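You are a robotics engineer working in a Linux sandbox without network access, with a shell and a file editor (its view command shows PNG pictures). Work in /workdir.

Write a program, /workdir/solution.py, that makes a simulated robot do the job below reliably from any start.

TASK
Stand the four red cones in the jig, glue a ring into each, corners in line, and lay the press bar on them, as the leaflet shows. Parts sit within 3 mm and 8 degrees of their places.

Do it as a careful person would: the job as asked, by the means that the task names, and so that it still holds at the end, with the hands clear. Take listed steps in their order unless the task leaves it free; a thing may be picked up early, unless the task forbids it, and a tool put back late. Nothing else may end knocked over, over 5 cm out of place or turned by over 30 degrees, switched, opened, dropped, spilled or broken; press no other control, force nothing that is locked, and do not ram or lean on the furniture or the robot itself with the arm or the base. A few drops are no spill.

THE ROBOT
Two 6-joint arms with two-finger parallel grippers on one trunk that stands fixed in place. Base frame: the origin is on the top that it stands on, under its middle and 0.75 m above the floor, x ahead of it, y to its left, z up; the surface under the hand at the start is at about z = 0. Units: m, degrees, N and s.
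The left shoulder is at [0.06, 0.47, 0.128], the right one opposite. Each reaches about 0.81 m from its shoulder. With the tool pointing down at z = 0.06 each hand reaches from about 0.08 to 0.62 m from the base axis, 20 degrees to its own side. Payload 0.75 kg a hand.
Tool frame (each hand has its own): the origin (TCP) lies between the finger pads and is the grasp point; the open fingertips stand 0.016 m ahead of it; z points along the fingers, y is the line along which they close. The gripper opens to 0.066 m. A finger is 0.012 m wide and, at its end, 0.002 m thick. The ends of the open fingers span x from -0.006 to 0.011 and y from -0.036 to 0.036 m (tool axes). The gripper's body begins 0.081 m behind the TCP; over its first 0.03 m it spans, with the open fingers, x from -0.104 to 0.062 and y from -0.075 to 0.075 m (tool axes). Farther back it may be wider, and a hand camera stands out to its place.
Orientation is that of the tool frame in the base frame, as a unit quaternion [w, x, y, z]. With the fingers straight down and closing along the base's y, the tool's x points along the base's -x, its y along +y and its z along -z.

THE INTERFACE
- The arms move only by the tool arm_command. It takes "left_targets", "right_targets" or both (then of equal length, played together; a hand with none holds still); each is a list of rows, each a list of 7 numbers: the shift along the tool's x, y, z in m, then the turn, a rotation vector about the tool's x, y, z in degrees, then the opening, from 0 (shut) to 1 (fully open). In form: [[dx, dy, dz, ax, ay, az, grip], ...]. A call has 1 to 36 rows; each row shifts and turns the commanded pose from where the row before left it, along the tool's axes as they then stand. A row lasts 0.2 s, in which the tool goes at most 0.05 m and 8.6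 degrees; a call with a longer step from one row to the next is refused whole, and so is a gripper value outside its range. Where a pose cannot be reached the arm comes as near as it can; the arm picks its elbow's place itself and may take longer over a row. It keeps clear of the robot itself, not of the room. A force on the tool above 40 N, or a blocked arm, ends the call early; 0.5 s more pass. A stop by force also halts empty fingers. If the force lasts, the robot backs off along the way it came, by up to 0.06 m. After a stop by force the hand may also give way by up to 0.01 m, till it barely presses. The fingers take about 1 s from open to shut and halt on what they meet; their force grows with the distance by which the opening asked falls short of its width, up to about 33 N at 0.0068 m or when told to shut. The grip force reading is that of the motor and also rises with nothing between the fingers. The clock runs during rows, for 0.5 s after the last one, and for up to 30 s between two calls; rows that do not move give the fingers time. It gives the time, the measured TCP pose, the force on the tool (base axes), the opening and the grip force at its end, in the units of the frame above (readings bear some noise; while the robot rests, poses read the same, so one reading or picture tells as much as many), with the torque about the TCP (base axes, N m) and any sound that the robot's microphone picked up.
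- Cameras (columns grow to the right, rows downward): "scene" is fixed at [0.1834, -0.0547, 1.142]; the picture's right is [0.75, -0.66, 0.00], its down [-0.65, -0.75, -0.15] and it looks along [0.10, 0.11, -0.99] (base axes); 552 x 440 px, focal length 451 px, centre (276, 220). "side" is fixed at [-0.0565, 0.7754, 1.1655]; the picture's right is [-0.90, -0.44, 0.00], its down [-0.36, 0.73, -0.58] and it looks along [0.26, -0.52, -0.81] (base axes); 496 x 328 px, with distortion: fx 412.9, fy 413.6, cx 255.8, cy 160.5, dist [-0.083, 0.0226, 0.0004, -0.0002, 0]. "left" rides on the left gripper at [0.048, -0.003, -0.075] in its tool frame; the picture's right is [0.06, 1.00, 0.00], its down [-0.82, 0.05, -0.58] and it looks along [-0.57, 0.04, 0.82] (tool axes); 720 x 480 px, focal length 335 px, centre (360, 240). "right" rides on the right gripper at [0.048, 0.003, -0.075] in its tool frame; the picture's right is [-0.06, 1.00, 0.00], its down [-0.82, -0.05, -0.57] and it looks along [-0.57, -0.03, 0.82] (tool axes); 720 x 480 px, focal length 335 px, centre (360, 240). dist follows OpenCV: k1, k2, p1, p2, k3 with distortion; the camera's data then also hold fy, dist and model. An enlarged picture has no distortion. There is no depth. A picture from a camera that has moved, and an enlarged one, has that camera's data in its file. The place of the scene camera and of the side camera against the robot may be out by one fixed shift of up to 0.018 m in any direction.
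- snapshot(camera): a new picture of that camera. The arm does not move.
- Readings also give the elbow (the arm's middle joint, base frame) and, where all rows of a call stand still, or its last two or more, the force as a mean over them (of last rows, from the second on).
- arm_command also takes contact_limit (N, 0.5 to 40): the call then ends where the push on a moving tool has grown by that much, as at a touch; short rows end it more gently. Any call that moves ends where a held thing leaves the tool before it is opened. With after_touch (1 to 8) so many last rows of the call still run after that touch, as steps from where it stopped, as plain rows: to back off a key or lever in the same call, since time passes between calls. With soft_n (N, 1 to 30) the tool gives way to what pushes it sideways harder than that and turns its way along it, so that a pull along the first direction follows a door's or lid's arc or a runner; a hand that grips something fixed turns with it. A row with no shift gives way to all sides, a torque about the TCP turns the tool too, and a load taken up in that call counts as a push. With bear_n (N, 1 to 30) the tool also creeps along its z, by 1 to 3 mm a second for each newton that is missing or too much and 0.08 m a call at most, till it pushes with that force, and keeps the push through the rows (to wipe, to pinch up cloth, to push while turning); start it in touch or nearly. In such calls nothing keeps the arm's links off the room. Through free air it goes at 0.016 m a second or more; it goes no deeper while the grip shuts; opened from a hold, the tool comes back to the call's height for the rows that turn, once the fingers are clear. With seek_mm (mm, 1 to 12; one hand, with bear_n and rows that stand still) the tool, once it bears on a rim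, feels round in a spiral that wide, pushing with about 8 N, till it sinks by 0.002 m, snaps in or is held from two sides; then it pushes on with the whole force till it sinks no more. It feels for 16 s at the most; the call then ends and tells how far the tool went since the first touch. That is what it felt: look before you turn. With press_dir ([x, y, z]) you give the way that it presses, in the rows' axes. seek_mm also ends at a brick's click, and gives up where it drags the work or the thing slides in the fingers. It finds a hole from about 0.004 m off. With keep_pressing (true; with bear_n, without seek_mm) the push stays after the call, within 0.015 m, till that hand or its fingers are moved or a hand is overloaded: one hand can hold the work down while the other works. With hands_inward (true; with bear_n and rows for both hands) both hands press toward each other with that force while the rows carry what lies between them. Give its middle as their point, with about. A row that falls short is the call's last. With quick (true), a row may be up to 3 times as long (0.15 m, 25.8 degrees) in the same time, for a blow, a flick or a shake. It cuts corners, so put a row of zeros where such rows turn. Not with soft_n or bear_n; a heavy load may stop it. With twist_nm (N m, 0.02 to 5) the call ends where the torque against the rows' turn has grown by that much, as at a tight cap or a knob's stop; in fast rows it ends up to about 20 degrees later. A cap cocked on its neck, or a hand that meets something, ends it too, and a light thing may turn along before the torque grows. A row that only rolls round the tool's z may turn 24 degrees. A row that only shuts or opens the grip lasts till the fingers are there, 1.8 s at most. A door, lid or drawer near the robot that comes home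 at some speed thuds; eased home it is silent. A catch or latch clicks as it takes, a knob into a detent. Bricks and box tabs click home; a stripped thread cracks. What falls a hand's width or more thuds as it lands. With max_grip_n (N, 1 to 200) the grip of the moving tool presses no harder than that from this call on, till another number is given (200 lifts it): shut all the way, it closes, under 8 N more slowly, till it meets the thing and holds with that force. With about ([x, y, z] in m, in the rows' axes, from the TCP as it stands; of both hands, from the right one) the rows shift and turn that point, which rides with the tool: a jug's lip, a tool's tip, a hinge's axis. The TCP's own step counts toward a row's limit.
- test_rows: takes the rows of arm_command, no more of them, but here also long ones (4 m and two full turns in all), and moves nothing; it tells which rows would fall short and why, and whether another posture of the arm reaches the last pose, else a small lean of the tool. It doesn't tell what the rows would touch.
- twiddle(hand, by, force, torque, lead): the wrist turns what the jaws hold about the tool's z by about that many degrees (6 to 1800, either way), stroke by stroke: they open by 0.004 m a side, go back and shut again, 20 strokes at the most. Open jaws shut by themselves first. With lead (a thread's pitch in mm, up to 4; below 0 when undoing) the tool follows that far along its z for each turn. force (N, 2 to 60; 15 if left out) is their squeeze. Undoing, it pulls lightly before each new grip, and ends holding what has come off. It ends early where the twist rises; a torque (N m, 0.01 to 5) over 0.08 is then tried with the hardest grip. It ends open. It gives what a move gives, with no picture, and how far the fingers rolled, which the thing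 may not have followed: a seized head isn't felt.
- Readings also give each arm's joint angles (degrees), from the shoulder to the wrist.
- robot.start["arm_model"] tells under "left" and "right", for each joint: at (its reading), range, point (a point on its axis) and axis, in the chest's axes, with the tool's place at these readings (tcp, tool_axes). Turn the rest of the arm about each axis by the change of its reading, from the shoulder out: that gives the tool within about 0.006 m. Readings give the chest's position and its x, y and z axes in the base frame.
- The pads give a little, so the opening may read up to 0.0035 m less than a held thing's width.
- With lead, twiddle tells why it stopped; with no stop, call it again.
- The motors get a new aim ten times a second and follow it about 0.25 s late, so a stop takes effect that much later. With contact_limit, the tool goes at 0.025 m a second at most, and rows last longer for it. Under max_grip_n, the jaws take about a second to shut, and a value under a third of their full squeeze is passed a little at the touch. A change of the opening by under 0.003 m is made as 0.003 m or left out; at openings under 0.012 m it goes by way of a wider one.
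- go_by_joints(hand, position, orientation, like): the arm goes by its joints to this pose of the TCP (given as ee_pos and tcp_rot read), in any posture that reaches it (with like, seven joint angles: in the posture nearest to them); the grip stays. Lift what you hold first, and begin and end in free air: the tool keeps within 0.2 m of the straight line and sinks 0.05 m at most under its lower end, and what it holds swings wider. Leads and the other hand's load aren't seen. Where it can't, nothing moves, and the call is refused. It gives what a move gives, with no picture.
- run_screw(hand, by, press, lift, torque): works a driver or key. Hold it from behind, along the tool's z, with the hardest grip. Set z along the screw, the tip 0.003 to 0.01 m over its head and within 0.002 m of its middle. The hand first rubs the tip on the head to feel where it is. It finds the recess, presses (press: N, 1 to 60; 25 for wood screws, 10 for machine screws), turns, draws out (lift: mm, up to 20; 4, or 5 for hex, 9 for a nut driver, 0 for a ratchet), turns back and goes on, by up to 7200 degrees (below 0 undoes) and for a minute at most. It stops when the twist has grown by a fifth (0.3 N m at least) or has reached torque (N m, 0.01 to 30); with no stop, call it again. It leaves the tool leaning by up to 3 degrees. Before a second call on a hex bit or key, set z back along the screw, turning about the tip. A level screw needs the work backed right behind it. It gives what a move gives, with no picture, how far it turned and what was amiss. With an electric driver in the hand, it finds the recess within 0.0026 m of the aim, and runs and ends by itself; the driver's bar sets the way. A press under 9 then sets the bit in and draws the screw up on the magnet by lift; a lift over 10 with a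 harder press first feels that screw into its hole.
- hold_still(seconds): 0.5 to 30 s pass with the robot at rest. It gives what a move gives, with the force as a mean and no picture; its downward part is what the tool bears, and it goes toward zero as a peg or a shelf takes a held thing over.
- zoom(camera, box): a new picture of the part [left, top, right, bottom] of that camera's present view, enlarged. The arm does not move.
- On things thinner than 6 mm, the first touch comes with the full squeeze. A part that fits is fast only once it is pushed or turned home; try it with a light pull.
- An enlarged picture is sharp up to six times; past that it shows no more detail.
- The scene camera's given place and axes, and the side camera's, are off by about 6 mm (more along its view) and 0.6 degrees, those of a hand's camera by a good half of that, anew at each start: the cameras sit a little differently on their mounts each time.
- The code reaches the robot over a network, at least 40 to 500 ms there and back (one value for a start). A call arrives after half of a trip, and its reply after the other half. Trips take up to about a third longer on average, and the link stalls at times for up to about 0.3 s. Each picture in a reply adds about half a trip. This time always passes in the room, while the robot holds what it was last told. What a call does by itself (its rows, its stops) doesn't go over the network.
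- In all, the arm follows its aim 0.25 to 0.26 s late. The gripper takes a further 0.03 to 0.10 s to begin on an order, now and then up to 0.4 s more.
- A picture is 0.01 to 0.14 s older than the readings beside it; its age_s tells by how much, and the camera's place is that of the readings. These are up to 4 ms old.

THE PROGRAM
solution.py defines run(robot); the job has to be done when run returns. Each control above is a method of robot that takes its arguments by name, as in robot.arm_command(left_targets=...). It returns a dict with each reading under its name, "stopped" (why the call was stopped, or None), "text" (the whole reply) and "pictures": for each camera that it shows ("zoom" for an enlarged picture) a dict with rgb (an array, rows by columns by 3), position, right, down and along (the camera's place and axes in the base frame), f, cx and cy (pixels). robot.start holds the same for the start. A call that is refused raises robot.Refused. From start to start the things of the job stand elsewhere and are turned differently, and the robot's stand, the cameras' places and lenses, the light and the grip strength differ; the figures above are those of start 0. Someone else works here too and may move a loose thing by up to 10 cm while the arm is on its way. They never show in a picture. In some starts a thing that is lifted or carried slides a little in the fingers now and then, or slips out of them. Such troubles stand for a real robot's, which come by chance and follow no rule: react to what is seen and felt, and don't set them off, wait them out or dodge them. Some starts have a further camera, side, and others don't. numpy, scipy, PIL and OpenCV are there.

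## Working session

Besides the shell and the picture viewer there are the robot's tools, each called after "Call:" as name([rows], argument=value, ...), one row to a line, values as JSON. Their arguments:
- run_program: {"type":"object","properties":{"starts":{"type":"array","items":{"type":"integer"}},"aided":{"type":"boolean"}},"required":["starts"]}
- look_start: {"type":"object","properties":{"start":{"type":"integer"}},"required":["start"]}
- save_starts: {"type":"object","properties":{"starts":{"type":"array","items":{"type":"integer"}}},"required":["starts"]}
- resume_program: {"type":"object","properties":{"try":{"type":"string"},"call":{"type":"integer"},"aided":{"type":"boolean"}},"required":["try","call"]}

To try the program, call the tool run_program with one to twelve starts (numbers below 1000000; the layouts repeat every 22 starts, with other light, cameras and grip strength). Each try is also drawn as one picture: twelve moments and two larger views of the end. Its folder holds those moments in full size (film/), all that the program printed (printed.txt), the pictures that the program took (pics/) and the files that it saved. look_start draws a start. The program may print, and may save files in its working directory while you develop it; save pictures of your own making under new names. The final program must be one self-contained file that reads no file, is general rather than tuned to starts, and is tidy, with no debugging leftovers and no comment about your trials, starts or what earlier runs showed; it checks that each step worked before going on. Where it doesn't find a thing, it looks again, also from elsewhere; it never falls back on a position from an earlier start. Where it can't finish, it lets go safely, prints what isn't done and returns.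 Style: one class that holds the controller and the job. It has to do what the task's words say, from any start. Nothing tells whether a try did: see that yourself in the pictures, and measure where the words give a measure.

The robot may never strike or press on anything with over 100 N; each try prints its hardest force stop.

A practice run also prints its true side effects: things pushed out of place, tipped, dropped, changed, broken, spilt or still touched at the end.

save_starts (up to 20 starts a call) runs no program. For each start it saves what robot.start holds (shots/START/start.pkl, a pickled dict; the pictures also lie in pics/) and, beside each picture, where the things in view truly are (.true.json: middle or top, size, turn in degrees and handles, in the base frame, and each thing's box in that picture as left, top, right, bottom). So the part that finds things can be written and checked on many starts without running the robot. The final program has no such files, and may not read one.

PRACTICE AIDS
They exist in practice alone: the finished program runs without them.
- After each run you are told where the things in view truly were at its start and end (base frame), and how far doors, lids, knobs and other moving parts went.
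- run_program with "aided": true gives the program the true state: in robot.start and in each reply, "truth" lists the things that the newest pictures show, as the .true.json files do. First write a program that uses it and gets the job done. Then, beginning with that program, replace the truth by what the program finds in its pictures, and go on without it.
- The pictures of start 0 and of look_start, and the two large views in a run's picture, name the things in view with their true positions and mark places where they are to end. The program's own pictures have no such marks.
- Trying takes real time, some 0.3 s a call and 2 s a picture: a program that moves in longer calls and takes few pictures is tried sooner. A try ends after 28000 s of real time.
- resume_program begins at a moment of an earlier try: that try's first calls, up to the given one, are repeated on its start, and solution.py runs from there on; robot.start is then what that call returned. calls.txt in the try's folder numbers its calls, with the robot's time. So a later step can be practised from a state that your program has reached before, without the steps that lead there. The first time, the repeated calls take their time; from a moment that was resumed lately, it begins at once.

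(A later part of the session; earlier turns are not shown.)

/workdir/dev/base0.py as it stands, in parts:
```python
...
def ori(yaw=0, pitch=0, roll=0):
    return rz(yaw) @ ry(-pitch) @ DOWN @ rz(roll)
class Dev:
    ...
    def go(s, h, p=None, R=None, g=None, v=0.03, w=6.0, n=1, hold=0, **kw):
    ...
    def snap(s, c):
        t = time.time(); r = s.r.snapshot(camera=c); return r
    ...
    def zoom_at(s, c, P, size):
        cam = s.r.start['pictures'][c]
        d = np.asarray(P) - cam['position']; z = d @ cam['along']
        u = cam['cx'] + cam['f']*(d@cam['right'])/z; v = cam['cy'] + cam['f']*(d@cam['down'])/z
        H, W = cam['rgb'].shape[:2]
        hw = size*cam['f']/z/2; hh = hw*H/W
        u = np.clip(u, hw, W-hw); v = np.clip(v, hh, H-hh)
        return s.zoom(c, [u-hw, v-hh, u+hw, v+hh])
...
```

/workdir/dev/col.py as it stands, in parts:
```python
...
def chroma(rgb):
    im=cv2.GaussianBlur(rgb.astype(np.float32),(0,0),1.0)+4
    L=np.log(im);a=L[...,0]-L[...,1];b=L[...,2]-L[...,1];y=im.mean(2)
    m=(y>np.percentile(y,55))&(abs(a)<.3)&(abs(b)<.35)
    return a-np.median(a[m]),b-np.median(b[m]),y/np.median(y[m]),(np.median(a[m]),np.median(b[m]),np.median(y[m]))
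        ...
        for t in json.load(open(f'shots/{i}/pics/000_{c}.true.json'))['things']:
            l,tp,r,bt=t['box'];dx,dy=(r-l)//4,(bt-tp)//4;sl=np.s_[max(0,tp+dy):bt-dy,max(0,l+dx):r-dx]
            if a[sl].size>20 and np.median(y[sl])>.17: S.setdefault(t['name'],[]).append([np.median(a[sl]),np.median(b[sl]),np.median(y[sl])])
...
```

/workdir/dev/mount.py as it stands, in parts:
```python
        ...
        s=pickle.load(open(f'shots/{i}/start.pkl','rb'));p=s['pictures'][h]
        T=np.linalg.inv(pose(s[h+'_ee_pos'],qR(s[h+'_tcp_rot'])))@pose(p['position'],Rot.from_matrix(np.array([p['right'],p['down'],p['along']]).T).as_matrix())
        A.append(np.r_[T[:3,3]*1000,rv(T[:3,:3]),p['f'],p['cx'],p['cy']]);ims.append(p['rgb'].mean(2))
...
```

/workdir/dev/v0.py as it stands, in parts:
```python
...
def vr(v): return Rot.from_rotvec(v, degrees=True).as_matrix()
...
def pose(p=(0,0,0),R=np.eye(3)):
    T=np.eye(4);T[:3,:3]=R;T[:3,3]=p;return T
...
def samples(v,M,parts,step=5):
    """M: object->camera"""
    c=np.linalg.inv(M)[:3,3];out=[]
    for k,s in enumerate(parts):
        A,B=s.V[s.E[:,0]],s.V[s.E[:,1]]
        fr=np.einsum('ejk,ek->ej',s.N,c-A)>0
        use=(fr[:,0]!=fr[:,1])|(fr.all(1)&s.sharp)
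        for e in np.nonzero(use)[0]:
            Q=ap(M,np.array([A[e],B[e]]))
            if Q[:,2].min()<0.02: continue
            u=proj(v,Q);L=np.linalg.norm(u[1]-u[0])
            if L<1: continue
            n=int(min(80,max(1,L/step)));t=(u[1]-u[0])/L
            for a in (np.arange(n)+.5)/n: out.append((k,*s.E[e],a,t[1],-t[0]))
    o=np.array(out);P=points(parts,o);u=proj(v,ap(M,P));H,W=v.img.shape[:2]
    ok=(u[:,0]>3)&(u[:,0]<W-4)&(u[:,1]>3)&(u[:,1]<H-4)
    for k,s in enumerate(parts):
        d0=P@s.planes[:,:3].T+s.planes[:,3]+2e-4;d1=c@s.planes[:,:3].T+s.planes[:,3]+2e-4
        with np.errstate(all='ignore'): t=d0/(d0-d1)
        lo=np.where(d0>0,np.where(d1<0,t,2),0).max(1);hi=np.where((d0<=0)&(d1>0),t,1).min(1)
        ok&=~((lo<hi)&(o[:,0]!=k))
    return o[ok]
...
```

View /workdir/v/a.png

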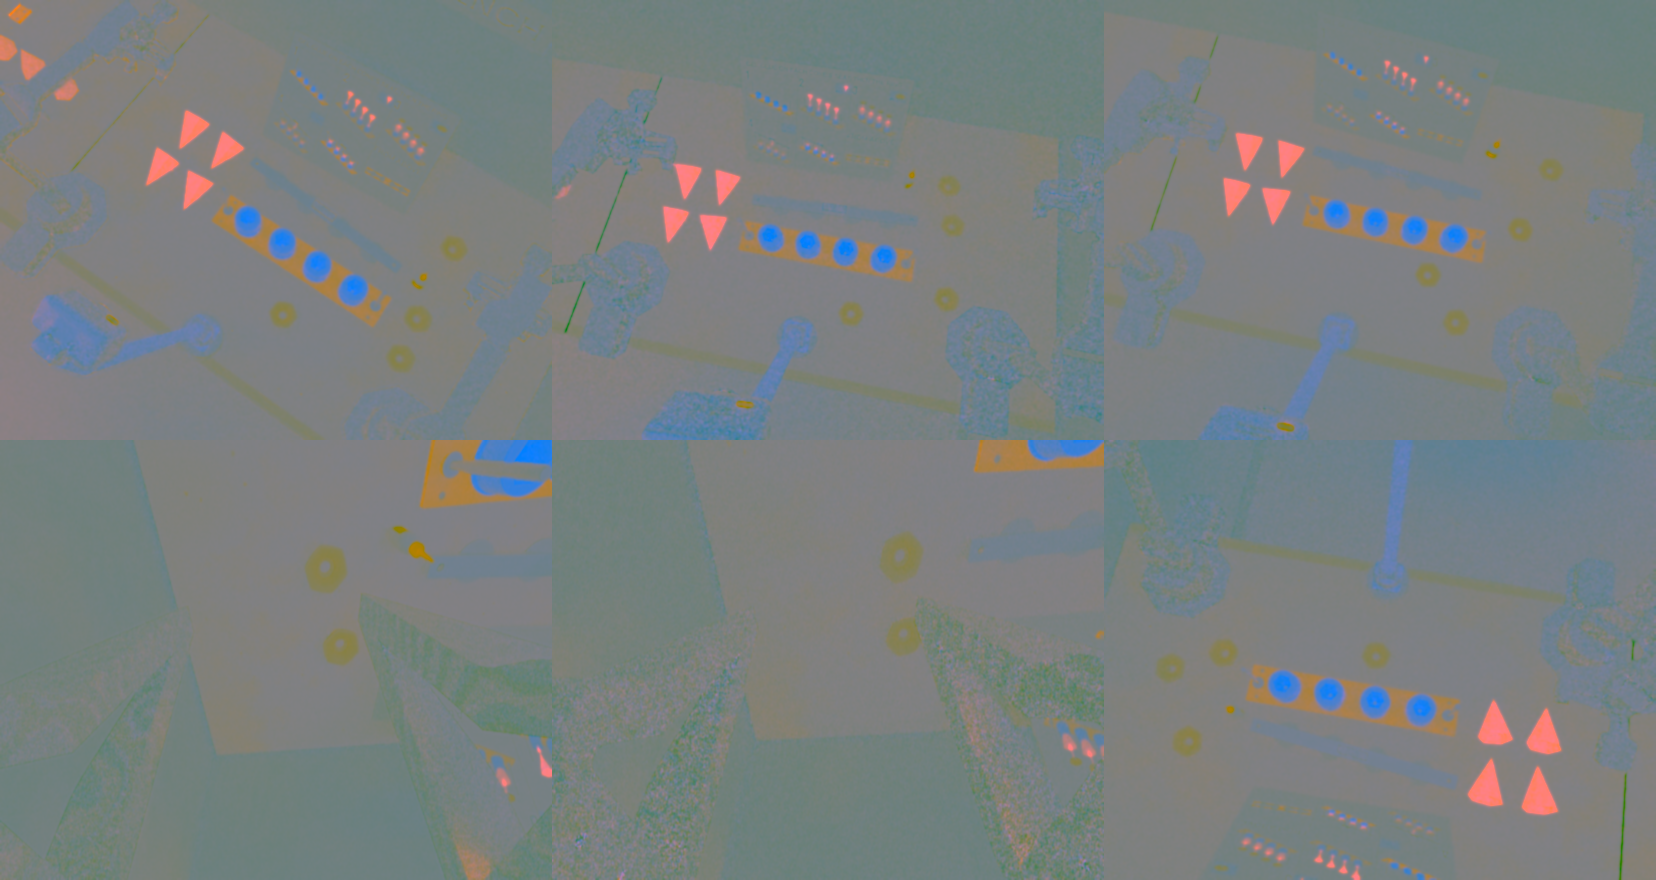

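```bash
cd /workdir; sed -i "s/            l,tp,r,bt=t\['box'\]/            if 'box' not in t: continue\n            l,tp,r,bt=t['box']/" dev/col.py; cat >> dev/col.py <<'E'
import glob
for f in sorted(glob.glob('runs/006_start4/pics/*_right.png'))+sorted(glob.glob('runs/004_start4/pics/*_right.png')): print(f[-13:],np.array(chroma(cv2.imread(f)[...,::-1])[3]))
a,b,y,w=chroma(cv2.imread('runs/006_start4/pics/035_left.png')[...,::-1])
for n,(u,v) in dict(socktop=(310,140),sockside=(340,95),sockin=(340,135),plate=(280,100),bar=(320,250),pin=(430,175),cone=(530,150),finger=(100,230),finger2=(600,420)).items(): print(n,np.array([a[v,u],b[v,u],y[v,u]]))
E
python3 dev/col.py
cat > dev/fitfinger.py <<'E'
import sys,pickle; sys.path.insert(0,'dev')
from v0 import *
CAM={'left':pose([.048,-.003,-.0745],vr([-28.09,-26.47,83.63])),'right':pose([.048,.003,-.0745],vr([-26.9,-28.55,90.22]))}
for h in CAM:
    m=np.mean([cv2.imread(f'shots/{i}/pics/000_{h}.png').mean(2)<55 for i in range(40)],0)
    cs,_=cv2.findContours((cv2.GaussianBlur(m,(0,0),1)>.5).astype(np.uint8),cv2.RETR_EXTERNAL,cv2.CHAIN_APPROX_NONE)
    for c in sorted(cs,key=cv2.contourArea)[-2:]:
        for u in cv2.approxPolyDP(c,2,True)[:,0]:
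            if u[1]>478 and (u[0]<2 or u[0]>717): continue
            d=CAM[h][:3,:3]@np.r_[(u+.5-[360,240])/335.1,1];y=.033*np.sign(d[1]);p=CAM[h][:3,3]+d*(y-CAM[h][1,3])/d[1]
            print(h,u,p*1000)
E
python3 dev/fitfinger.py
```

```text
[[ -0.15  -0.19 115.19]
 [  0.01  -0.1  156.62]
 [  0.13  -0.01 214.04]]
red cone  [ 0.72  0.76  0.79  0.8   0.83 -0.03 -0.02 -0.01 -0.    0.01  0.31  0.35  0.37  0.4   0.43]
cream ring  [ 0.01  0.02  0.02  0.03  0.03 -0.2  -0.19 -0.18 -0.18 -0.17  0.6   0.69  0.73  0.79  0.87]
press bar  [-0.08 -0.06 -0.05 -0.03 -0.    0.01  0.02  0.05  0.05  0.06  0.61  0.84  0.96  1.03  1.13]
gel glue bottle  [-0.02 -0.01 -0.01  0.    0.03 -0.13 -0.07 -0.05 -0.02 -0.01  0.84  0.89  0.92  0.94  0.97]
brown roof  [ 0.18  0.26  0.28  0.28  0.31 -0.06 -0.03 -0.02 -0.01 -0.01  0.19  0.21  0.22  0.23  0.24]
grey battlement  [-0.03 -0.01 -0.    0.    0.01 -0.01 -0.    0.01  0.01  0.02  0.4   0.5   0.55  0.78  0.86]
leaflet  [-0.05 -0.04 -0.04 -0.03 -0.03 -0.    0.    0.    0.    0.01  0.17  0.18  0.19  0.6   0.93]
000_right.png [ -0.05  -0.06 144.02]
009_right.png [ -0.08  -0.06 119.94]
012_right.png [ -0.08  -0.06 124.77]
015_right.png [ -0.08  -0.06 127.41]
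019_right.png [ -0.05  -0.05 156.56]
021_right.png [ -0.06  -0.05 165.33]
024_right.png [ -0.05  -0.05 166.59]
026_right.png [ -0.05  -0.04 160.58]
029_right.png [ -0.05  -0.05 148.75]
031_right.png [ -0.05  -0.05 188.83]
000_right.png [ -0.05  -0.06 144.02]
005_right.png [ -0.05  -0.05 151.53]
007_right.png [ -0.04  -0.07 141.57]
010_right.png [ -0.04  -0.06 159.13]
014_right.png [ -0.05  -0.05 181.52]
socktop [-0.28  0.34  0.7 ]
sockside [-0.13  0.23  0.49]
sockin [-0.51  0.52  0.22]
plate [ 0.17 -0.17  0.47]
bar [-0.06  0.04  0.83]
pin [-0.01 -0.01  0.74]
cone [ 0.81 -0.02  0.35]
finger [0.01 0.03 0.17]
finger2 [-0.08  0.02  0.07]
left [473 181] [ 7.28 33.   16.38]
left [467 196] [ 1.55 33.   17.81]
left [469 218] [-2.62 33.   11.64]
left [483 254] [-4.33 33.   -3.87]
left [484 269] [-6.87 33.   -7.03]
left [500 304] [ -7.02  33.   -19.41]
left [558 479] [-13.18  33.   -52.32]
left [719 403] [ 19.03  33.   -57.36]
left [713 405] [ 18.38  33.   -57.21]
left [702 419] [ 16.33  33.   -57.51]
left [680 432] [ 13.09  33.   -57.24]
left [676 427] [ 13.06  33.   -56.72]
left [671 428] [ 12.42  33.   -56.51]
left [649 404] [ 11.89  33.   -53.55]
left [644 407] [ 10.98  33.   -53.42]
left [640 403] [ 10.83  33.   -52.85]
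left [623 370] [ 11.69  33.   -48.99]
left [594 326] [ 12.1   33.   -42.16]
left [595 321] [ 12.81  33.   -41.85]
left [599 323] [ 13.17  33.   -42.54]
left [596 313] [ 13.84  33.   -41.27]
left [601 311] [ 14.76  33.   -41.74]
left [627 329] [ 16.24  33.   -46.17]
left [645 333] [ 17.89  33.   -48.15]
left [662 342] [ 18.82  33.   -50.18]
left [683 345] [ 20.51  33.   -51.87]
left [719 363] [ 22.    33.   -55.07]
left [719 254] [ 30.26  33.   -48.71]
left [694 250] [ 29.16  33.   -46.6 ]
left [485 177] [11.94 33.    8.99]
left [239 167] [ 10.5  -33.     9.82]
left [231 162] [ 13.96 -33.     4.78]
left [224 162] [ 15.73 -33.     0.44]
left [127 189] [ 25.8  -33.   -33.74]
left [ 42 202] [ 30.35 -33.   -45.64]
left [  0 213] [ 31.46 -33.   -49.61]
left [  0 321] [ 23.5  -33.   -54.65]
left [ 21 314] [ 22.58 -33.   -53.01]
left [ 45 314] [ 20.69 -33.   -51.29]
left [ 73 307] [ 18.73 -33.   -48.48]
left [ 84 301] [ 18.17 -33.   -47.02]
left [ 93 312] [ 16.03 -33.   -46.73]
left [ 79 334] [ 15.45 -33.   -49.53]
left [ 62 347] [ 16.1  -33.   -51.78]
left [ 59 354] [ 15.78 -33.   -52.42]
left [ 63 351] [ 15.62 -33.   -51.93]
left [ 64 354] [ 15.23 -33.   -52.03]
left [ 42 383] [ 14.97 -33.   -55.25]
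left [ 37 381] [ 15.66 -33.   -55.46]
left [ 31 390] [ 15.49 -33.   -56.3 ]
left [ 20 391] [ 16.47 -33.   -56.98]
left [ 11 398] [ 16.72 -33.   -57.81]
left [  0 398] [ 17.68 -33.   -58.35]
left [130 479] [-10.52 -33.   -54.64]
left [169 384] [ -8.25 -33.   -41.12]
left [180 364] [ -8.58 -33.   -36.92]
left [187 341] [ -7.01 -33.   -32.96]
left [193 333] [ -7.68 -33.   -30.49]
left [197 316] [ -6.   -33.   -27.55]
left [245 201] [ -0.09 -33.    10.38]
left [246 177] [  5.61 -33.    14.18]
right [239 183] [  9.18 -33.    11.04]
right [225 180] [ 13.77 -33.     3.2 ]
right [218 185] [ 14.54 -33.    -1.24]
right [  0 258] [ 29.97 -33.   -48.95]
right [  0 362] [ 22.09 -33.   -55.02]
right [ 53 348] [ 18.71 -33.   -50.89]
right [ 95 328] [ 15.99 -33.   -45.8 ]
right [123 306] [ 14.63 -33.   -40.66]
right [129 308] [ 13.53 -33.   -40.01]
right [102 355] [ 12.39 -33.   -47.24]
right [ 50 429] [ 12.13 -33.   -56.48]
right [ 32 439] [ 13.3  -33.   -58.03]
right [ 24 448] [ 13.43 -33.   -58.94]
right [ 15 447] [ 14.41 -33.   -59.27]
right [  0 437] [ 16.54 -33.   -59.3 ]
right [156 479] [-11.74 -33.   -52.83]
right [229 265] [ -3.71 -33.    -9.22]
right [239 251] [ -4.93 -33.    -1.76]
right [239 235] [ -1.67 -33.     1.19]
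right [248 211] [ -0.18 -33.    11.62]
right [247 196] [  3.56 -33.    13.99]
right [478 171] [ 8.86 33.   10.89]
right [471 185] [ 2.7  33.   14.93]
right [473 201] [-0.58 33.   11.22]
right [588 479] [-10.86  33.   -54.55]
right [719 407] [ 16.96  33.   -58.79]
right [712 412] [ 15.95  33.   -58.7 ]
right [705 412] [ 15.3   33.   -58.36]
right [697 404] [ 15.18  33.   -57.54]
right [681 397] [ 14.15  33.   -56.26]
right [635 341] [ 14.12  33.   -49.48]
right [635 331] [ 15.13  33.   -48.86]
right [626 315] [ 15.69  33.   -46.92]
right [630 310] [ 16.67  33.   -47.04]
right [644 310] [ 18.21  33.   -48.46]
right [675 323] [ 19.97  33.   -51.85]
right [719 333] [ 22.58  33.   -55.23]
right [719 227] [ 30.42  33.   -50.26]
right [661 214] [ 28.41  33.   -44.71]
right [653 209] [ 28.36  33.   -43.59]
right [638 208] [ 27.46  33.   -41.8 ]
right [628 202] [ 27.33  33.   -40.17]
right [617 203] [ 26.39  33.   -38.71]
right [531 182] [ 19.23  33.   -17.8 ]
right [492 170] [13.28 33.    1.38]
```

```bash
mkdir -p /workdir/src; cd /workdir; cat > src/a_head.py <<'E'
"""Stand four cones in the jig, glue a ring into each and lay the press bar on them.

Every part is found by fitting the edges of a solid model to the pictures. The same fits
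calibrate the arms, whose readings differ from where the hands truly are.
Lengths are in metres, angles in degrees; a twist is three degrees and three millimetres.
"""
from types import SimpleNamespace as Record

import cv2
import numpy as np
from scipy.spatial import ConvexHull
from scipy.spatial.transform import Rotation

E
cat > src/b_geom.py <<'E'
# ---------------------------------------------------------------- geometry

X, Y, Z = np.eye(3)
inv = np.linalg.inv
norm = np.linalg.norm


def turn(vector):
    """Rotation matrix of a rotation vector."""
    return Rotation.from_rotvec(np.asarray(vector, float), degrees=True).as_matrix()


def rotvec(matrix):
    return Rotation.from_matrix(matrix[:3, :3]).as_rotvec(degrees=True)


def pose(position=(0, 0, 0), rotation=np.eye(3)):
    frame = np.eye(4)
    frame[:3, :3], frame[:3, 3] = rotation, position
    return frame


def spin(vector):
    return pose(rotation=turn(vector))


def carry(frame, points):
    return np.asarray(points) @ frame[:3, :3].T + frame[:3, 3]


def from_twist(twist):
    return pose(np.asarray(twist[3:]) / 1000, turn(twist[:3]))


def to_twist(frame):
    return np.r_[rotvec(frame), frame[:3, 3] * 1000]


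def adjoint(frame):
    """Maps a small twist from the given frame into its parent."""
    rotation = frame[:3, :3]
    lever = np.cross(frame[:3, 3] * 1000 * np.pi / 180, rotation.T).T
    return np.block([[rotation, np.zeros((3, 3))], [lever, rotation]])


def spread(*sigmas):
    """Covariance of independent errors."""
    return np.diag(np.square(np.maximum(sigmas, 1e-3)))


def heading(vector):
    return np.degrees(np.arctan2(vector[1], vector[0]))


def angle_between(a, b):
    return np.degrees(np.arctan2(norm(np.cross(a, b)), np.dot(a, b)))


def wrap(angle, period=360.0):
    return (angle + period / 2) % period - period / 2


def tool_axes(yaw, pitch=0.0, roll=0.0):
    """Fingers down, leant forward by pitch toward the heading yaw, then rolled."""
    return turn(yaw * Z) @ turn((180 - pitch) * Y) @ turn(roll * Z)


def raised(frame, height):
    return pose(height * Z) @ frame


def ramp(value, low, high):
    return np.clip((value - low) / (high - low), 0, 1)


E
cat > src/c_models.py <<'E'
# ---------------------------------------------------------------- solid models (given in mm)

def circle(radius, z, count=24, y=0.0, phase=0.0, depth=None):
    angles = np.radians(phase + np.arange(count) * 360 / count)
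    return np.c_[radius * np.cos(angles), y + (depth or radius) * np.sin(angles), np.full(count, z)]


def hexagon(radius, z, y=0.0):
    """Corners on the y axis, flats facing x."""
    return circle(radius, z, 6, y, 30)


def block(xs, ys, zs):
    return np.array([[x, y, z] for x in xs for y in ys for z in zs], float)


def solid(colour, *points, marks=(), drawn=None):
    """Convex hull of the points with its edges; marks are closed lines on its upper face.

    drawn picks, by their two ends, the edges that are modelled well enough to be fitted.
    """
    points = np.vstack(points)
    hull = ConvexHull(points)
    normals = hull.equations[:, :3]
    ends, sides = [], []
    for face, corners in enumerate(hull.simplices):
        for k, other in enumerate(hull.neighbors[face]):
            edge = points[np.delete(corners, k)]
            if other > face and normals[face] @ normals[other] < 0.99999:
                if drawn is None or drawn(edge):
                    ends.append(edge)
                    sides.append((normals[face], normals[other]))
    creased = [a @ b < 0.8 for a, b in sides]
    for line in marks:
        ends += list(np.stack([line, np.roll(line, -1, 0)], 1))
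        sides += [(Z, Z)] * len(line)
        creased += [True] * len(line)
    return Record(colour=colour, ends=np.reshape(ends, (-1, 2, 3)) / 1000,
                  sides=np.reshape(sides, (-1, 2, 3)), creased=np.array(creased, bool),
                  planes=np.unique(hull.equations.round(6), axis=0) / [1, 1, 1, 1000],
                  corners=points / 1000)


SOCKET_Y = np.array([-0.15, -0.05, 0.05, 0.15])
SOCKET_TOP, PIN_Y, PIN_TOP = 0.0645, 0.212, 0.155
JIG = [solid("brown", block((-42, 42), (-235, 235), (0, 12)), drawn=lambda e: e[:, 2].min() > 1)]
JIG += [solid("blue", circle(33.6, 12, y=y), circle(29.1, 64.5, y=y),
              marks=[hexagon(21.6, 64.5, y)], drawn=lambda e: e[:, 2].max() > 13)
        for y in SOCKET_Y * 1000]
JIG += [solid("any", circle(5, 22, 16, y), circle(5, 153, 16, y), circle(4, 155, 16, y),
              drawn=lambda e: e[:, 2].max() > 23) for y in (-212, 212)]
JIG += [solid("any", circle(11, 12, y=y), circle(11, 22, y=y), drawn=lambda e: e[:, 2].max() > 13)
        for y in (-212, 212)]

# The cone's origin is the middle of its mouth, its tip on -z.
CONE = [solid("red", hexagon(41, 0), hexagon(2.3, -99))]
CONE_LYING = pose((0, 0, 0.0336), turn(71.3 * Y))

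RING = [solid("cream", hexagon(33.4, 16), hexagon(33.4, 13.5), circle(17, 0),
              drawn=lambda e: e[:, 2].min() > 13)]

BAR = [solid("steel", block((-14, 14), (-228, 228), (12, 24)),
             marks=[circle(6.4, 24, 16, y) for y in (-212, 212)]),
       solid("dark", block((-9.5, 9.5), (-34, 34), (24, 47.3)))]
BAR += [solid("any", circle(27, 0, y=y), circle(27, 2, y=y), circle(10, 10, y=y),
              drawn=lambda e: False) for y in SOCKET_Y * 1000]

BOTTLE = [solid("any", circle(17, 0, depth=11.5), circle(17, 50, depth=11.5), circle(7, 63)),
          solid("yellow", circle(7, 63, 16), circle(7, 72, 16)),
          solid("yellow", circle(3.5, 73, 12), circle(1, 108, 12))]

FINGER_SHAPE = dict(xa=8.0, xb=-0.5, za=13.5, zb=13.5, xc=-10.0, xd=21.0, yd=20.0, t=2.0, yi=0.0)


def fingers(width, margin=0.0, **shape):
    """The two fingers at an opening, in the tool frame."""
    s = Record(**{**FINGER_SHAPE, **shape})
    parts = []
    for side in (-1, 1):
        points = np.array([[s.xa, s.yi, s.za], [s.xb, s.yi, s.zb], [s.xa, s.t, s.za], [s.xb, s.t, s.zb],
                           [s.xc, 0, -45], [s.xc, s.yd, -45], [s.xd, 0, -30], [s.xd, s.yd, -30]], float)
        points = (points[:, None] + margin * block(*[(-1, 1)] * 3)).reshape(-1, 3) if margin else points
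        points = (points + [0, width * 500, 0]) * [1, side, 1]
        parts.append(solid("dark", points, drawn=lambda e: e[:, 2].max() > 0))
    return parts


E
cat > src/d_vision.py <<'E'
# ---------------------------------------------------------------- pictures

def camera_pose(picture):
    axes = np.array([picture["right"], picture["down"], picture["along"]]).T
    return pose(picture["position"], Rotation.from_matrix(axes).as_matrix())


def white_of(picture):
    """Colour of the bench in a picture, scaled to a mean of one."""
    view = Record(f=picture["f"], centre=np.array([picture["cx"], picture["cy"]]),
                  frame=camera_pose(picture))
    rgb = cv2.blur(picture["rgb"].astype(np.float32), (5, 5))[::4, ::4]
    pixels = np.dstack(np.meshgrid(np.arange(rgb.shape[1]), np.arange(rgb.shape[0]))) * 4.0
    spots = on_plane(view, pixels.reshape(-1, 2), 0.0)
    bench = rgb.reshape(-1, 3)[(abs(spots[:, 0] - 0.28) < 0.24) & (abs(spots[:, 1]) < 0.56)]
    if len(bench) < 200:
        bench = rgb.reshape(-1, 3)
    bench = bench[bench.sum(1) >= np.percentile(bench.sum(1), 60)]
    white = np.median(bench / bench.mean(1, keepdims=True), axis=0)
    return white.astype(np.float32)


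def make_view(picture, white, frame):
    """A picture scaled so that the bench is about (1, 1, 1), with its camera."""
    rgb = cv2.GaussianBlur(picture["rgb"].astype(np.float32), (0, 0), 0.9) / white
    level = max(np.percentile(rgb[::4, ::4].mean(2), 80), 110.0)
    return Record(rgb=(rgb / level).astype(np.float32), f=picture["f"], frame=frame,
                  centre=np.array([picture["cx"], picture["cy"]]), size=np.array(rgb.shape[1::-1]))


def colour_score(colour, rgb):
    """How well pixels match a named colour, from 0 to 1."""
    logs = np.log(rgb + 0.027)
    red, blue, level = logs[..., 0] - logs[..., 1], logs[..., 2] - logs[..., 1], rgb.mean(-1)
    lit = ramp(level, 0.16, 0.28)
    if colour == "red":
        return ramp(red, 0.3, 0.55) * ramp(blue, -0.4, -0.25)
    if colour == "blue":
        return ramp(blue - red, 0.18, 0.33) * ramp(level, 0.08, 0.16)
    if colour == "brown":
        return ramp(red, 0.05, 0.13) * ramp(-blue, 0.05, 0.13) * ramp(-red, -0.55, -0.35) * lit
    if colour == "cream":
        return ramp(-blue, 0.08, 0.15) * ramp(-red, -0.15, -0.09) * ramp(blue, -0.6, -0.45) * lit
    if colour == "yellow":
        return ramp(-blue, 0.4, 0.65) * ramp(-red, -0.5, -0.35) * lit
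    if colour == "steel":
        return ramp(blue - red, 0.02, 0.07) * ramp(red - blue, -0.33, -0.22) * ramp(level, 0.25, 0.4)
    if colour == "dark":
        return ramp(-rgb.max(-1), -0.55, -0.33)
    return np.ones_like(level)


def project(view, points):
    """Pixels of points given in the camera's frame."""
    return points[..., :2] / np.maximum(points[..., 2:], 1e-3) * view.f + view.centre


def pixel_of(view, points):
    return project(view, carry(inv(view.frame), points))


def on_plane(view, pixels, height):
    """Where the rays through the pixels meet a level plane."""
    pixels = np.atleast_2d(pixels)
    rays = np.c_[(pixels - view.centre) / view.f, np.ones(len(pixels))] @ view.frame[:3, :3].T
    origin = view.frame[:3, 3]
    return origin + rays * ((height - origin[2]) / np.minimum(rays[:, 2:], -1e-6))


def in_picture(view, pixels, border=3):
    return ((pixels > border) & (pixels < view.size - border)).all(-1)


def look_up(image, pixels):
    pixels = (pixels - 0.5).astype(np.float32)
    return cv2.remap(image, pixels[..., 0], pixels[..., 1], cv2.INTER_LINEAR,
                     borderMode=cv2.BORDER_REPLICATE)


def hidden(part, points, eye):
    """Which points the part hides from the eye; all in the part's frame."""
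    near = points @ part.planes[:, :3].T + part.planes[:, 3] + 2e-4
    far = part.planes[:, :3] @ eye + part.planes[:, 3] + 2e-4
    crossing = near / np.where(near == far, 1e-9, near - far)
    enter = np.where(near > 0, np.where(far < 0, crossing, 2), 0).max(1)
    leave = np.where((near <= 0) & (far > 0), crossing, 1).min(1)
    return enter < leave


def visible_edges(view, parts, relative, blockers=(), step=5.0):
    """Points along the edges that the camera sees of a model at a pose relative to it.

    blockers are pairs of another model and its pose relative to the camera.
    """
    eye = inv(relative)[:3, 3]
    points, normals, outer, owner = [], [], [], []
    for index, part in enumerate(parts):
        facing = np.einsum("ejk,ek->ej", part.sides, eye - part.ends[:, 0]) > 0
        rim = facing[:, 0] != facing[:, 1]
        ends = carry(relative, part.ends)
        keep = (rim | (facing.all(1) & part.creased)) & (ends[..., 2].min(1) > 0.015)
        pixels = project(view, ends[keep])
        along = pixels[:, 1] - pixels[:, 0]
        length = norm(along, axis=1) + 1e-9
        across = along[:, ::-1] * [1, -1] / length[:, None]
        middle = part.corners.mean(0)
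        inward = project(view, carry(relative, 0.98 * part.ends[keep, 0] + 0.02 * middle))
        across *= np.where((across * (inward - pixels[:, 0])).sum(1) > 0, -1, 1)[:, None]
        counts = np.clip(length / step, 1, 90).astype(int) * (length > 1)
        edge = np.repeat(np.arange(len(counts)), counts)
        share = (np.arange(len(edge)) - np.repeat(np.cumsum(counts) - counts, counts) + 0.5)
        share = (share / counts[edge])[:, None]
        points.append(part.ends[keep][edge, 0] * (1 - share) + part.ends[keep][edge, 1] * share)
        normals.append(across[edge])
        outer.append(rim[keep][edge])
        owner.append(np.full(len(edge), index))
    points, normals, outer, owner = map(np.concatenate, (points, normals, outer, owner))
    seen = in_picture(view, project(view, carry(relative, points)))
    for index, part in enumerate(parts):
        seen[seen] = ~hidden(part, points[seen], eye) | (owner[seen] == index)
    for others, place in blockers:
        theirs = carry(inv(place) @ relative, points)
        for part in others:
            seen[seen] = ~hidden(part, theirs[seen], inv(place)[:3, 3])
    colours = np.array([part.colour for part in parts])[owner[seen]]
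    return Record(points=points[seen], normals=normals[seen], outer=outer[seen], colours=colours)


def edge_evidence(view, edges, pixels, reach):
    """Strength of a fitting edge in the picture at offsets along each point's normal."""
    offsets = np.arange(-reach - 3, reach + 3.01, 0.5)
    lines = pixels[:, None] + offsets[:, None] * edges.normals[:, None]
    sideways = edges.normals[:, None, ::-1] * [1.5, -1.5]
    profile = sum(look_up(view.rgb, lines + k * sideways) for k in (-1, 0, 1)) / 3
    logs = np.log(profile + 0.15)
    change = logs[:, 7:-5] - logs[:, 5:-7]
    grey = change.mean(2, keepdims=True)
    slope = np.sqrt(grey[..., 0] ** 2 + 6 * ((change - grey) ** 2).sum(2))
    match = np.ones(profile.shape[:2], np.float32)
    for colour in set(edges.colours):
        match[edges.colours == colour] = colour_score(colour, profile[edges.colours == colour])
    inside, outside = match[:, :-12], match[:, 12:]
    plain = (edges.colours == "any")[:, None]
    fitting = np.where(edges.outer[:, None], inside * (1 - 0.7 * outside),
                       0.7 * np.maximum(inside, outside))
    return offsets[6:-6], slope, np.where(plain, 0.5, fitting)


def match_edges(view, edges, pixels, reach):
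    """The offset of the picture's edge from each point, and a weight for it."""
    offsets, slope, fitting = edge_evidence(view, edges, pixels, reach)
    strength = slope / (slope + 0.04) * (0.08 + 0.92 * fitting)
    peak = (slope[:, 1:-1] >= slope[:, 2:]) & (slope[:, 1:-1] > slope[:, :-2])
    score = peak * strength[:, 1:-1] * np.exp(-0.5 * (offsets[1:-1] / reach) ** 2)
    best, rows = score.argmax(1) + 1, np.arange(len(pixels))
    before, top, after = (slope[rows, best + k] for k in (-1, 0, 1))
    shift = np.clip(0.25 * (before - after) / np.minimum(before - 2 * top + after, -1e-6), -1, 1)
    return offsets[best] + shift, strength[rows, best] * (score.max(1) > 0.03)


def best_shift(view, edges, pixels, reach):
    """The shift in the picture, within reach, that lays the model's outline on its colour."""
    stride = max(1.5, reach / 22)
    steps = np.arange(-reach, reach + 0.1, stride)
    shifts = np.dstack(np.meshgrid(steps, steps)).reshape(-1, 2)
    score = np.zeros(len(shifts))
    for colour in set(edges.colours) - {"any"}:
        pick = np.nonzero((edges.colours == colour) & edges.outer)[0]
        if len(pick):
            thin = 1 + len(pick) // 150
            pick = pick[::thin]
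            image = cv2.GaussianBlur(colour_score(colour, view.rgb), (0, 0), stride)
            spots = pixels[pick] + shifts[:, None]
            gap = edges.normals[pick] * (1.5 + 1.5 * stride)
            score += thin * (look_up(image, spots - gap) - look_up(image, spots + gap)).sum(1)
    score *= 1 - 0.3 * (shifts ** 2).sum(1) / reach ** 2
    return shifts[score.argmax()], stride


def pixel_motion(view, relative, points):
    """Derivative of the points' pixels by a twist of the model."""
    base = project(view, carry(relative, points))
    moved = [project(view, carry(relative @ from_twist(0.01 * e), points)) for e in np.eye(6)]
    return (np.stack(moved, 2) - base[..., None]) * 100


def fit_model(view, parts, guess, doubt, blockers=(), slack=2.0):
    """Fits a model's edges to the view, from a guess of its pose relative to the camera.

    doubt is the guess's covariance, as a twist of the model. Gives the pose, what the picture
    tells about it (an information matrix) and the share of the edges that were found.
    """
    lost = Record(relative=guess, information=np.zeros((6, 6)), share=0.0, count=0)
    edges = visible_edges(view, parts, guess, blockers)
    if len(edges.points) < 12:
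        return lost
    prior, relative = inv(doubt), guess
    motion = pixel_motion(view, guess, edges.points)
    sigma = np.sqrt(np.median(np.einsum("nik,kl,nil->n", motion, doubt, motion)))
    reach = float(np.clip(slack * sigma, 3, 110))
    if reach > 7:
        shift, stride = best_shift(view, edges, project(view, carry(guess, edges.points)), reach)
        mean = motion.mean(0)
        gain = doubt @ mean.T @ inv(mean @ doubt @ mean.T + np.eye(2))
        relative = guess @ from_twist(gain @ shift)
        reach = min(reach, 6 + 2 * stride + reach / 10)
    while True:
        edges = visible_edges(view, parts, relative, blockers)
        if len(edges.points) < 12:
            return lost
        pixels = project(view, carry(relative, edges.points))
        offsets, weights = match_edges(view, edges, pixels, np.ceil(reach))
        slopes = np.einsum("ni,nik->nk", edges.normals, pixel_motion(view, relative, edges.points))
        strayed, step = to_twist(inv(guess) @ relative), np.zeros(6)
        for scale in (1.0, 0.5, 0.3, 0.25):
            misses = offsets - slopes @ step
            trust = weights / (1 + (misses / max(scale * reach, 0.6)) ** 2) ** 2
            information = (slopes.T * trust) @ slopes * 0.5
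            step = np.linalg.solve(information + prior,
                                   0.5 * slopes.T @ (trust * offsets) - prior @ strayed)
        relative = relative @ from_twist(step)
        if reach <= 2:
            break
        reach = max(2, reach * 0.75)
    found = (abs(offsets - slopes @ step) < 1.3) & (weights > 0.12)
    return Record(relative=relative, information=information, share=float(found.mean()),
                  count=int(found.sum()))


E
cat > dev/lib.py <<'E'
import glob,json,pickle,os,sys
for f in sorted(glob.glob('/workdir/src/[a-y]_*.py')): exec(compile(open(f).read(),f,'exec'))
np.set_printoptions(precision=2, suppress=True, linewidth=170)
def load(f):
    c=json.load(open(f[:-4]+'.json'));c['rgb']=cv2.imread(f)[...,::-1].copy();return c
def overlay(view,items,sc=1,blockers=()):
    im=np.clip(255*(view.rgb[...,::-1]*0.8)**0.8,0,255).astype(np.uint8);im=cv2.resize(im,None,fx=sc,fy=sc,interpolation=cv2.INTER_CUBIC)
    for parts,rel in items:
        e=visible_edges(view,parts,rel,blockers,3)
        for u in project(view,carry(rel,e.points)): cv2.circle(im,(int(u[0]*sc),int(u[1]*sc)),0,(0,255,0),-1)
    return im
def grid(ims,cols,out='/workdir/v/a.png'):
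    H=max(i.shape[0] for i in ims);W=max(i.shape[1] for i in ims);M=np.zeros((-(-len(ims)//cols)*H,cols*W,3),np.uint8)
    for k,i in enumerate(ims): M[k//cols*H:k//cols*H+i.shape[0],k%cols*W:k%cols*W+i.shape[1]]=i
    cv2.imwrite(out,M)
E
cat > dev/fitfinger.py <<'E'
exec(open('/workdir/dev/lib.py').read())
from scipy.optimize import minimize
CAM={'left':pose([.048,-.003,-.0743],turn([-28.09,-26.47,83.63])),'right':pose([.048,.003,-.0743],turn([-26.9,-28.55,90.22]))}
V=[]
for i in range(40):
    for h in CAM:
        p=load(f'shots/{i}/pics/000_{h}.png');V.append((h,make_view(p,white_of(p),np.eye(4))))
S=dict(FINGER_SHAPE);keys=['xa','xb','za','zb','xc','xd','t']
def pts(S):
    s=Record(**S);return np.array([[s.xa, s.yi, s.za], [s.xb, s.yi, s.zb], [s.xa, s.t, s.za], [s.xb, s.t, s.zb],[s.xc, 0, -45], [s.xc, s.yd, -45], [s.xd, 0, -30], [s.xd, s.yd, -30]])
for it in range(5):
    F=fingers(.0659,**S);tw=[];A=[];b=[];sh=[];ims=[]
    for h,v in V:
        g=inv(CAM[h]);ad=adjoint(CAM[h]);r=fit_model(v,F,g,ad@spread(.25,.25,.25,2,2,2)@ad.T,slack=2.5);tw.append(to_twist(inv(g)@r.relative));sh.append(r.share)
        if len(ims)<4: ims.append(overlay(v,[(F,r.relative)]))
    tw=np.array(tw);m=tw.mean(0);print(it,m,tw.std(0),np.percentile(sh,[0,10,50]))
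    for (h,v),t in zip(V,tw):
        rel=inv(CAM[h])@from_twist(t-m)
        for side,part in zip((-1,1),F):
            P=lambda S:(pts(S)+[0,32.95,0])*[1,side,1]/1000
            for i,j in ((0,1),(1,4),(2,7),(0,2)):
                a=np.linspace(.15,.85 if j<4 else .6,6 if j>1 else 4)[:,None]
                if (i,j)==(0,2): a=np.array([[.5]])
                f=lambda S:project(v,carry(rel,P(S)[i]*(1-a)+P(S)[j]*a))
                u=f(S);t_=np.diff(project(v,carry(rel,P(S)[[i,j]])),axis=0)[0];n=t_[::-1]*[1,-1]/norm(t_)
                if n@(project(v,carry(rel,P(S)[[0,1,2,3,4,6]].mean(0)))-u[0])>0: n=-n
                e=Record(normals=np.tile(n,(len(u),1)),outer=np.ones(len(u),bool),colours=np.array(['dark']*len(u)))
                o,w=match_edges(v,e,u,8 if it<2 else 4);w=w/(1+(o/3)**2)
                A.append(np.array([(f({**S,k:S[k]+.1})-u)@n*10 for k in keys]).T*w[:,None]);b.append(o*w)
    A=np.vstack(A);b=np.concatenate(b);x=np.linalg.solve(A.T@A+3*np.eye(len(keys)),A.T@b)
    for k,d in zip(keys,x): S[k]+=d
    print({k:round(float(x),2) for k,x in S.items()})
grid(ims,2)
E
time python3 dev/fitfinger.py
```

```text
0 [ 0.04  0.12 -0.01 -0.08 -0.37  0.94] [0.25 0.12 0.07 2.4  1.88 3.03] [0.43 0.56 0.62]
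{'xa': 9.28, 'xb': -0.5, 'za': 14.0, 'zb': 14.07, 'xc': -10.05, 'xd': 19.48, 'yd': 20.0, 't': -0.32, 'yi': 0.0}
1 [ 0.03  0.27 -0.02 -0.25 -0.39  0.85] [0.2  0.15 0.11 2.73 2.05 2.99] [0.43 0.59 0.7 ]
{'xa': 9.39, 'xb': -0.66, 'za': 14.7, 'zb': 14.99, 'xc': -10.35, 'xd': 18.9, 'yd': 20.0, 't': 0.41, 'yi': 0.0}
2 [ 0.04  0.29  0.04 -0.24 -0.38  0.82] [0.24 0.14 0.22 2.76 2.03 2.96] [0.61 0.84 0.9 ]
{'xa': 9.24, 'xb': -0.79, 'za': 15.11, 'zb': 15.35, 'xc': -10.43, 'xd': 18.68, 'yd': 20.0, 't': 1.08, 'yi': 0.0}
3 [ 0.04  0.1   0.04 -0.24 -0.39  0.8 ] [0.22 0.13 0.23 2.75 2.05 2.85] [0.57 0.8  0.88]
{'xa': 9.11, 'xb': -0.89, 'za': 15.43, 'zb': 15.65, 'xc': -10.46, 'xd': 18.64, 'yd': 20.0, 't': 1.3, 'yi': 0.0}
4 [ 0.03  0.05  0.05 -0.16 -0.37  0.55] [0.21 0.13 0.22 2.76 2.07 2.91] [0.54 0.77 0.87]
{'xa': 9.0, 'xb': -0.97, 'za': 15.66, 'zb': 15.82, 'xc': -10.51, 'xd': 18.63, 'yd': 20.0, 't': 1.42, 'yi': 0.0}
real	0m21.347s
user	0m20.312s
sys	0m1.379s
```

View /workdir/v/a.png

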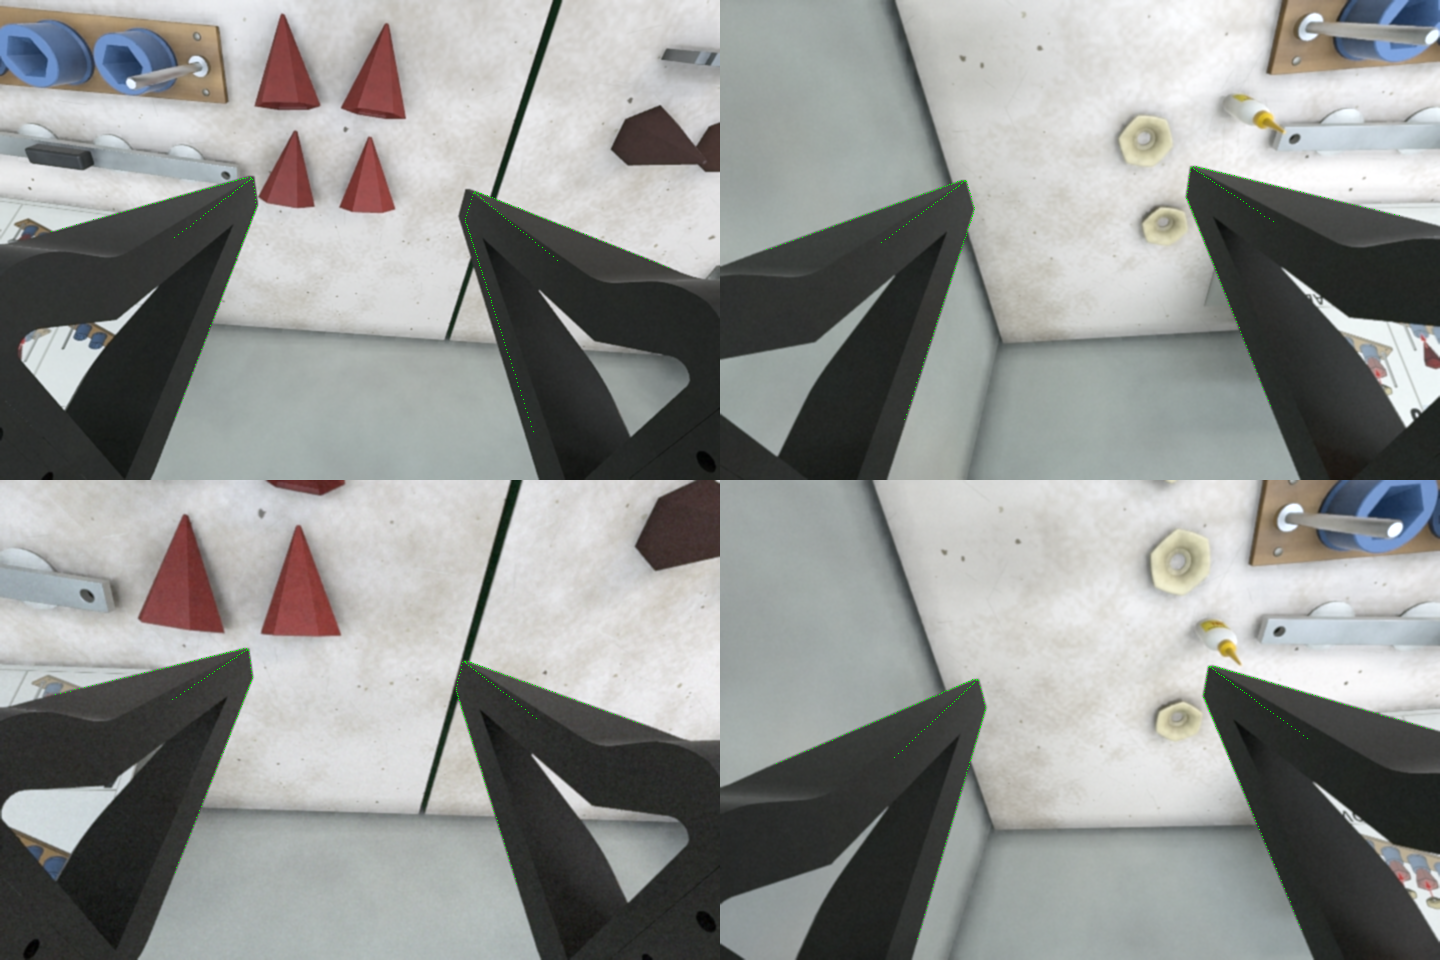

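```bash
cd /workdir; python3 - <<'E'
import re
s=open('src/c_models.py').read()
i=s.index('FINGER_SHAPE')
s=s[:i]+'''def mirrored(width, colour, points, **options):
    """A pair of finger solids at an opening, in the tool frame."""
    points = np.array(points, float) + [0, width * 500, 0]
    return [solid(colour, points * [1, side, 1], **options) for side in (-1, 1)]


def fingertips(width):
    """The outline of the fingers' ends."""
    points = [[8.9, 0, 16], [-1.1, 0, 16], [8.9, 1.5, 16], [-1.1, 1.5, 16],
              [-10.6, 0, -45], [-10.6, 20, -45], [18.6, 0, -30], [18.6, 20, -30]]
    parts = mirrored(width, "dark", points, drawn=lambda e: e[:, 2].max() > 0)
    for part in parts:
        part.creased[:] = False
    return parts


def finger_shadow(width):
    """A little more than the fingers cover in their camera's picture."""
    return mirrored(width, "dark", np.vstack([block((-2.3, 10), (-1, 2.5), [17]),
                                              block((-13, 21), (-1, 21), [-30]),
                                              block((-17, 29), (-1, 21), [-62])]))


'''
open('src/c_models.py','w').write(s)
s=open('src/d_vision.py').read()
s=s.replace('def fit_model(view, parts, guess, doubt, blockers=(), slack=2.0):','def fit_once(view, parts, guess, doubt, blockers, start, slack):')
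s=s.replace('''    """Fits a model's edges to the view, from a guess of its pose relative to the camera.

    doubt is the guess's covariance, as a twist of the model. Gives the pose, what the picture
    tells about it (an information matrix) and the share of the edges that were found.
    """
''','''    """One run of the edge fit, from coarse to fine, begun at the pose start."""
''')
s=s.replace('edges = visible_edges(view, parts, guess, blockers)','edges = visible_edges(view, parts, start, blockers)')
s=s.replace('prior, relative = inv(doubt), guess\n    motion = pixel_motion(view, guess, edges.points)','prior, relative = inv(doubt), start\n    motion = pixel_motion(view, start, edges.points)')
s=s.replace('project(view, carry(guess, edges.points)), reach)','project(view, carry(start, edges.points)), reach)').replace('relative = guess @ from_twist(gain @ shift)','relative = start @ from_twist(gain @ shift)')
s+='''def fit_model(view, parts, guess, doubt, blockers=(), good=0.7, tries=6, slack=2.5):
    """Fits a model's edges to the view, from a guess of its pose relative to the camera.

    doubt is the guess's covariance, as a twist of the model. Gives the pose, what the picture
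    tells about it (an information matrix) and the share of the edges that were found.
    """
    best = fit_once(view, parts, guess, doubt, blockers, guess, slack)
    strays = np.random.default_rng(0).standard_normal((tries // 2, 6)) @ np.linalg.cholesky(doubt).T
    for stray in np.stack([strays, -strays], 1).reshape(-1, 6):
        if best.share >= good:
            break
        other = fit_once(view, parts, guess, doubt, blockers, guess @ from_twist(stray), slack)
        if other.share * other.count > best.share * best.count:
            best = other
    return best


'''
open('src/d_vision.py','w').write(s)
E
cat > dev/e4.py <<'E'
def run(robot):
    d = Dev(robot); data=[]
    pickle.dump(robot.start, open('start.pkl','wb'))
    rng=np.random.default_rng(3)
    for y in (0.12,-0.15):
        r=d.zoom_at('scene', [0.30,y,0.05], 0.36); data.append(('scene',None,r['pictures']['zoom']))
    for h,sg in (('right',1),('left',-1)):
        L=[(0.26,-0.15,0.22,0,0),(0.24,-0.02,0.22,20,0),(0.24,0.08,0.21,40,15),(0.2,-0.05,0.2,30,40),(0.28,-0.12,0.23,90,0),(0.30,0.02,0.21,85,25),(0.34,-0.1,0.22,130,-10),
           (0.26,-0.15,0.22,0,0),(0.25,-0.12,0.21,-50,0),(0.3,-0.16,0.21,10,-25),(0.2,-0.12,0.2,15,30),(0.27,-0.2,0.2,70,30),(0.27,-0.05,0.3,60,0),(0.26,-0.15,0.22,0,0)]
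        for x,y,z,yaw,p in L:
            d.go(h,[x,sg*y-0.02,z],ori(sg*yaw,p),v=0.04,w=8,hold=1)
            rd={k:v for k,v in d.last.items() if k not in('pictures','text')}
            data.append((h,rd,d.snap(h)['pictures'][h]))
        d.go(h,[0.33,-sg*0.4,0.3],ori(0,0))
    pickle.dump(data, open('data.pkl','wb'))
E
cat dev/base0.py dev/e4.py > solution.py
```

```text
(no output)
```

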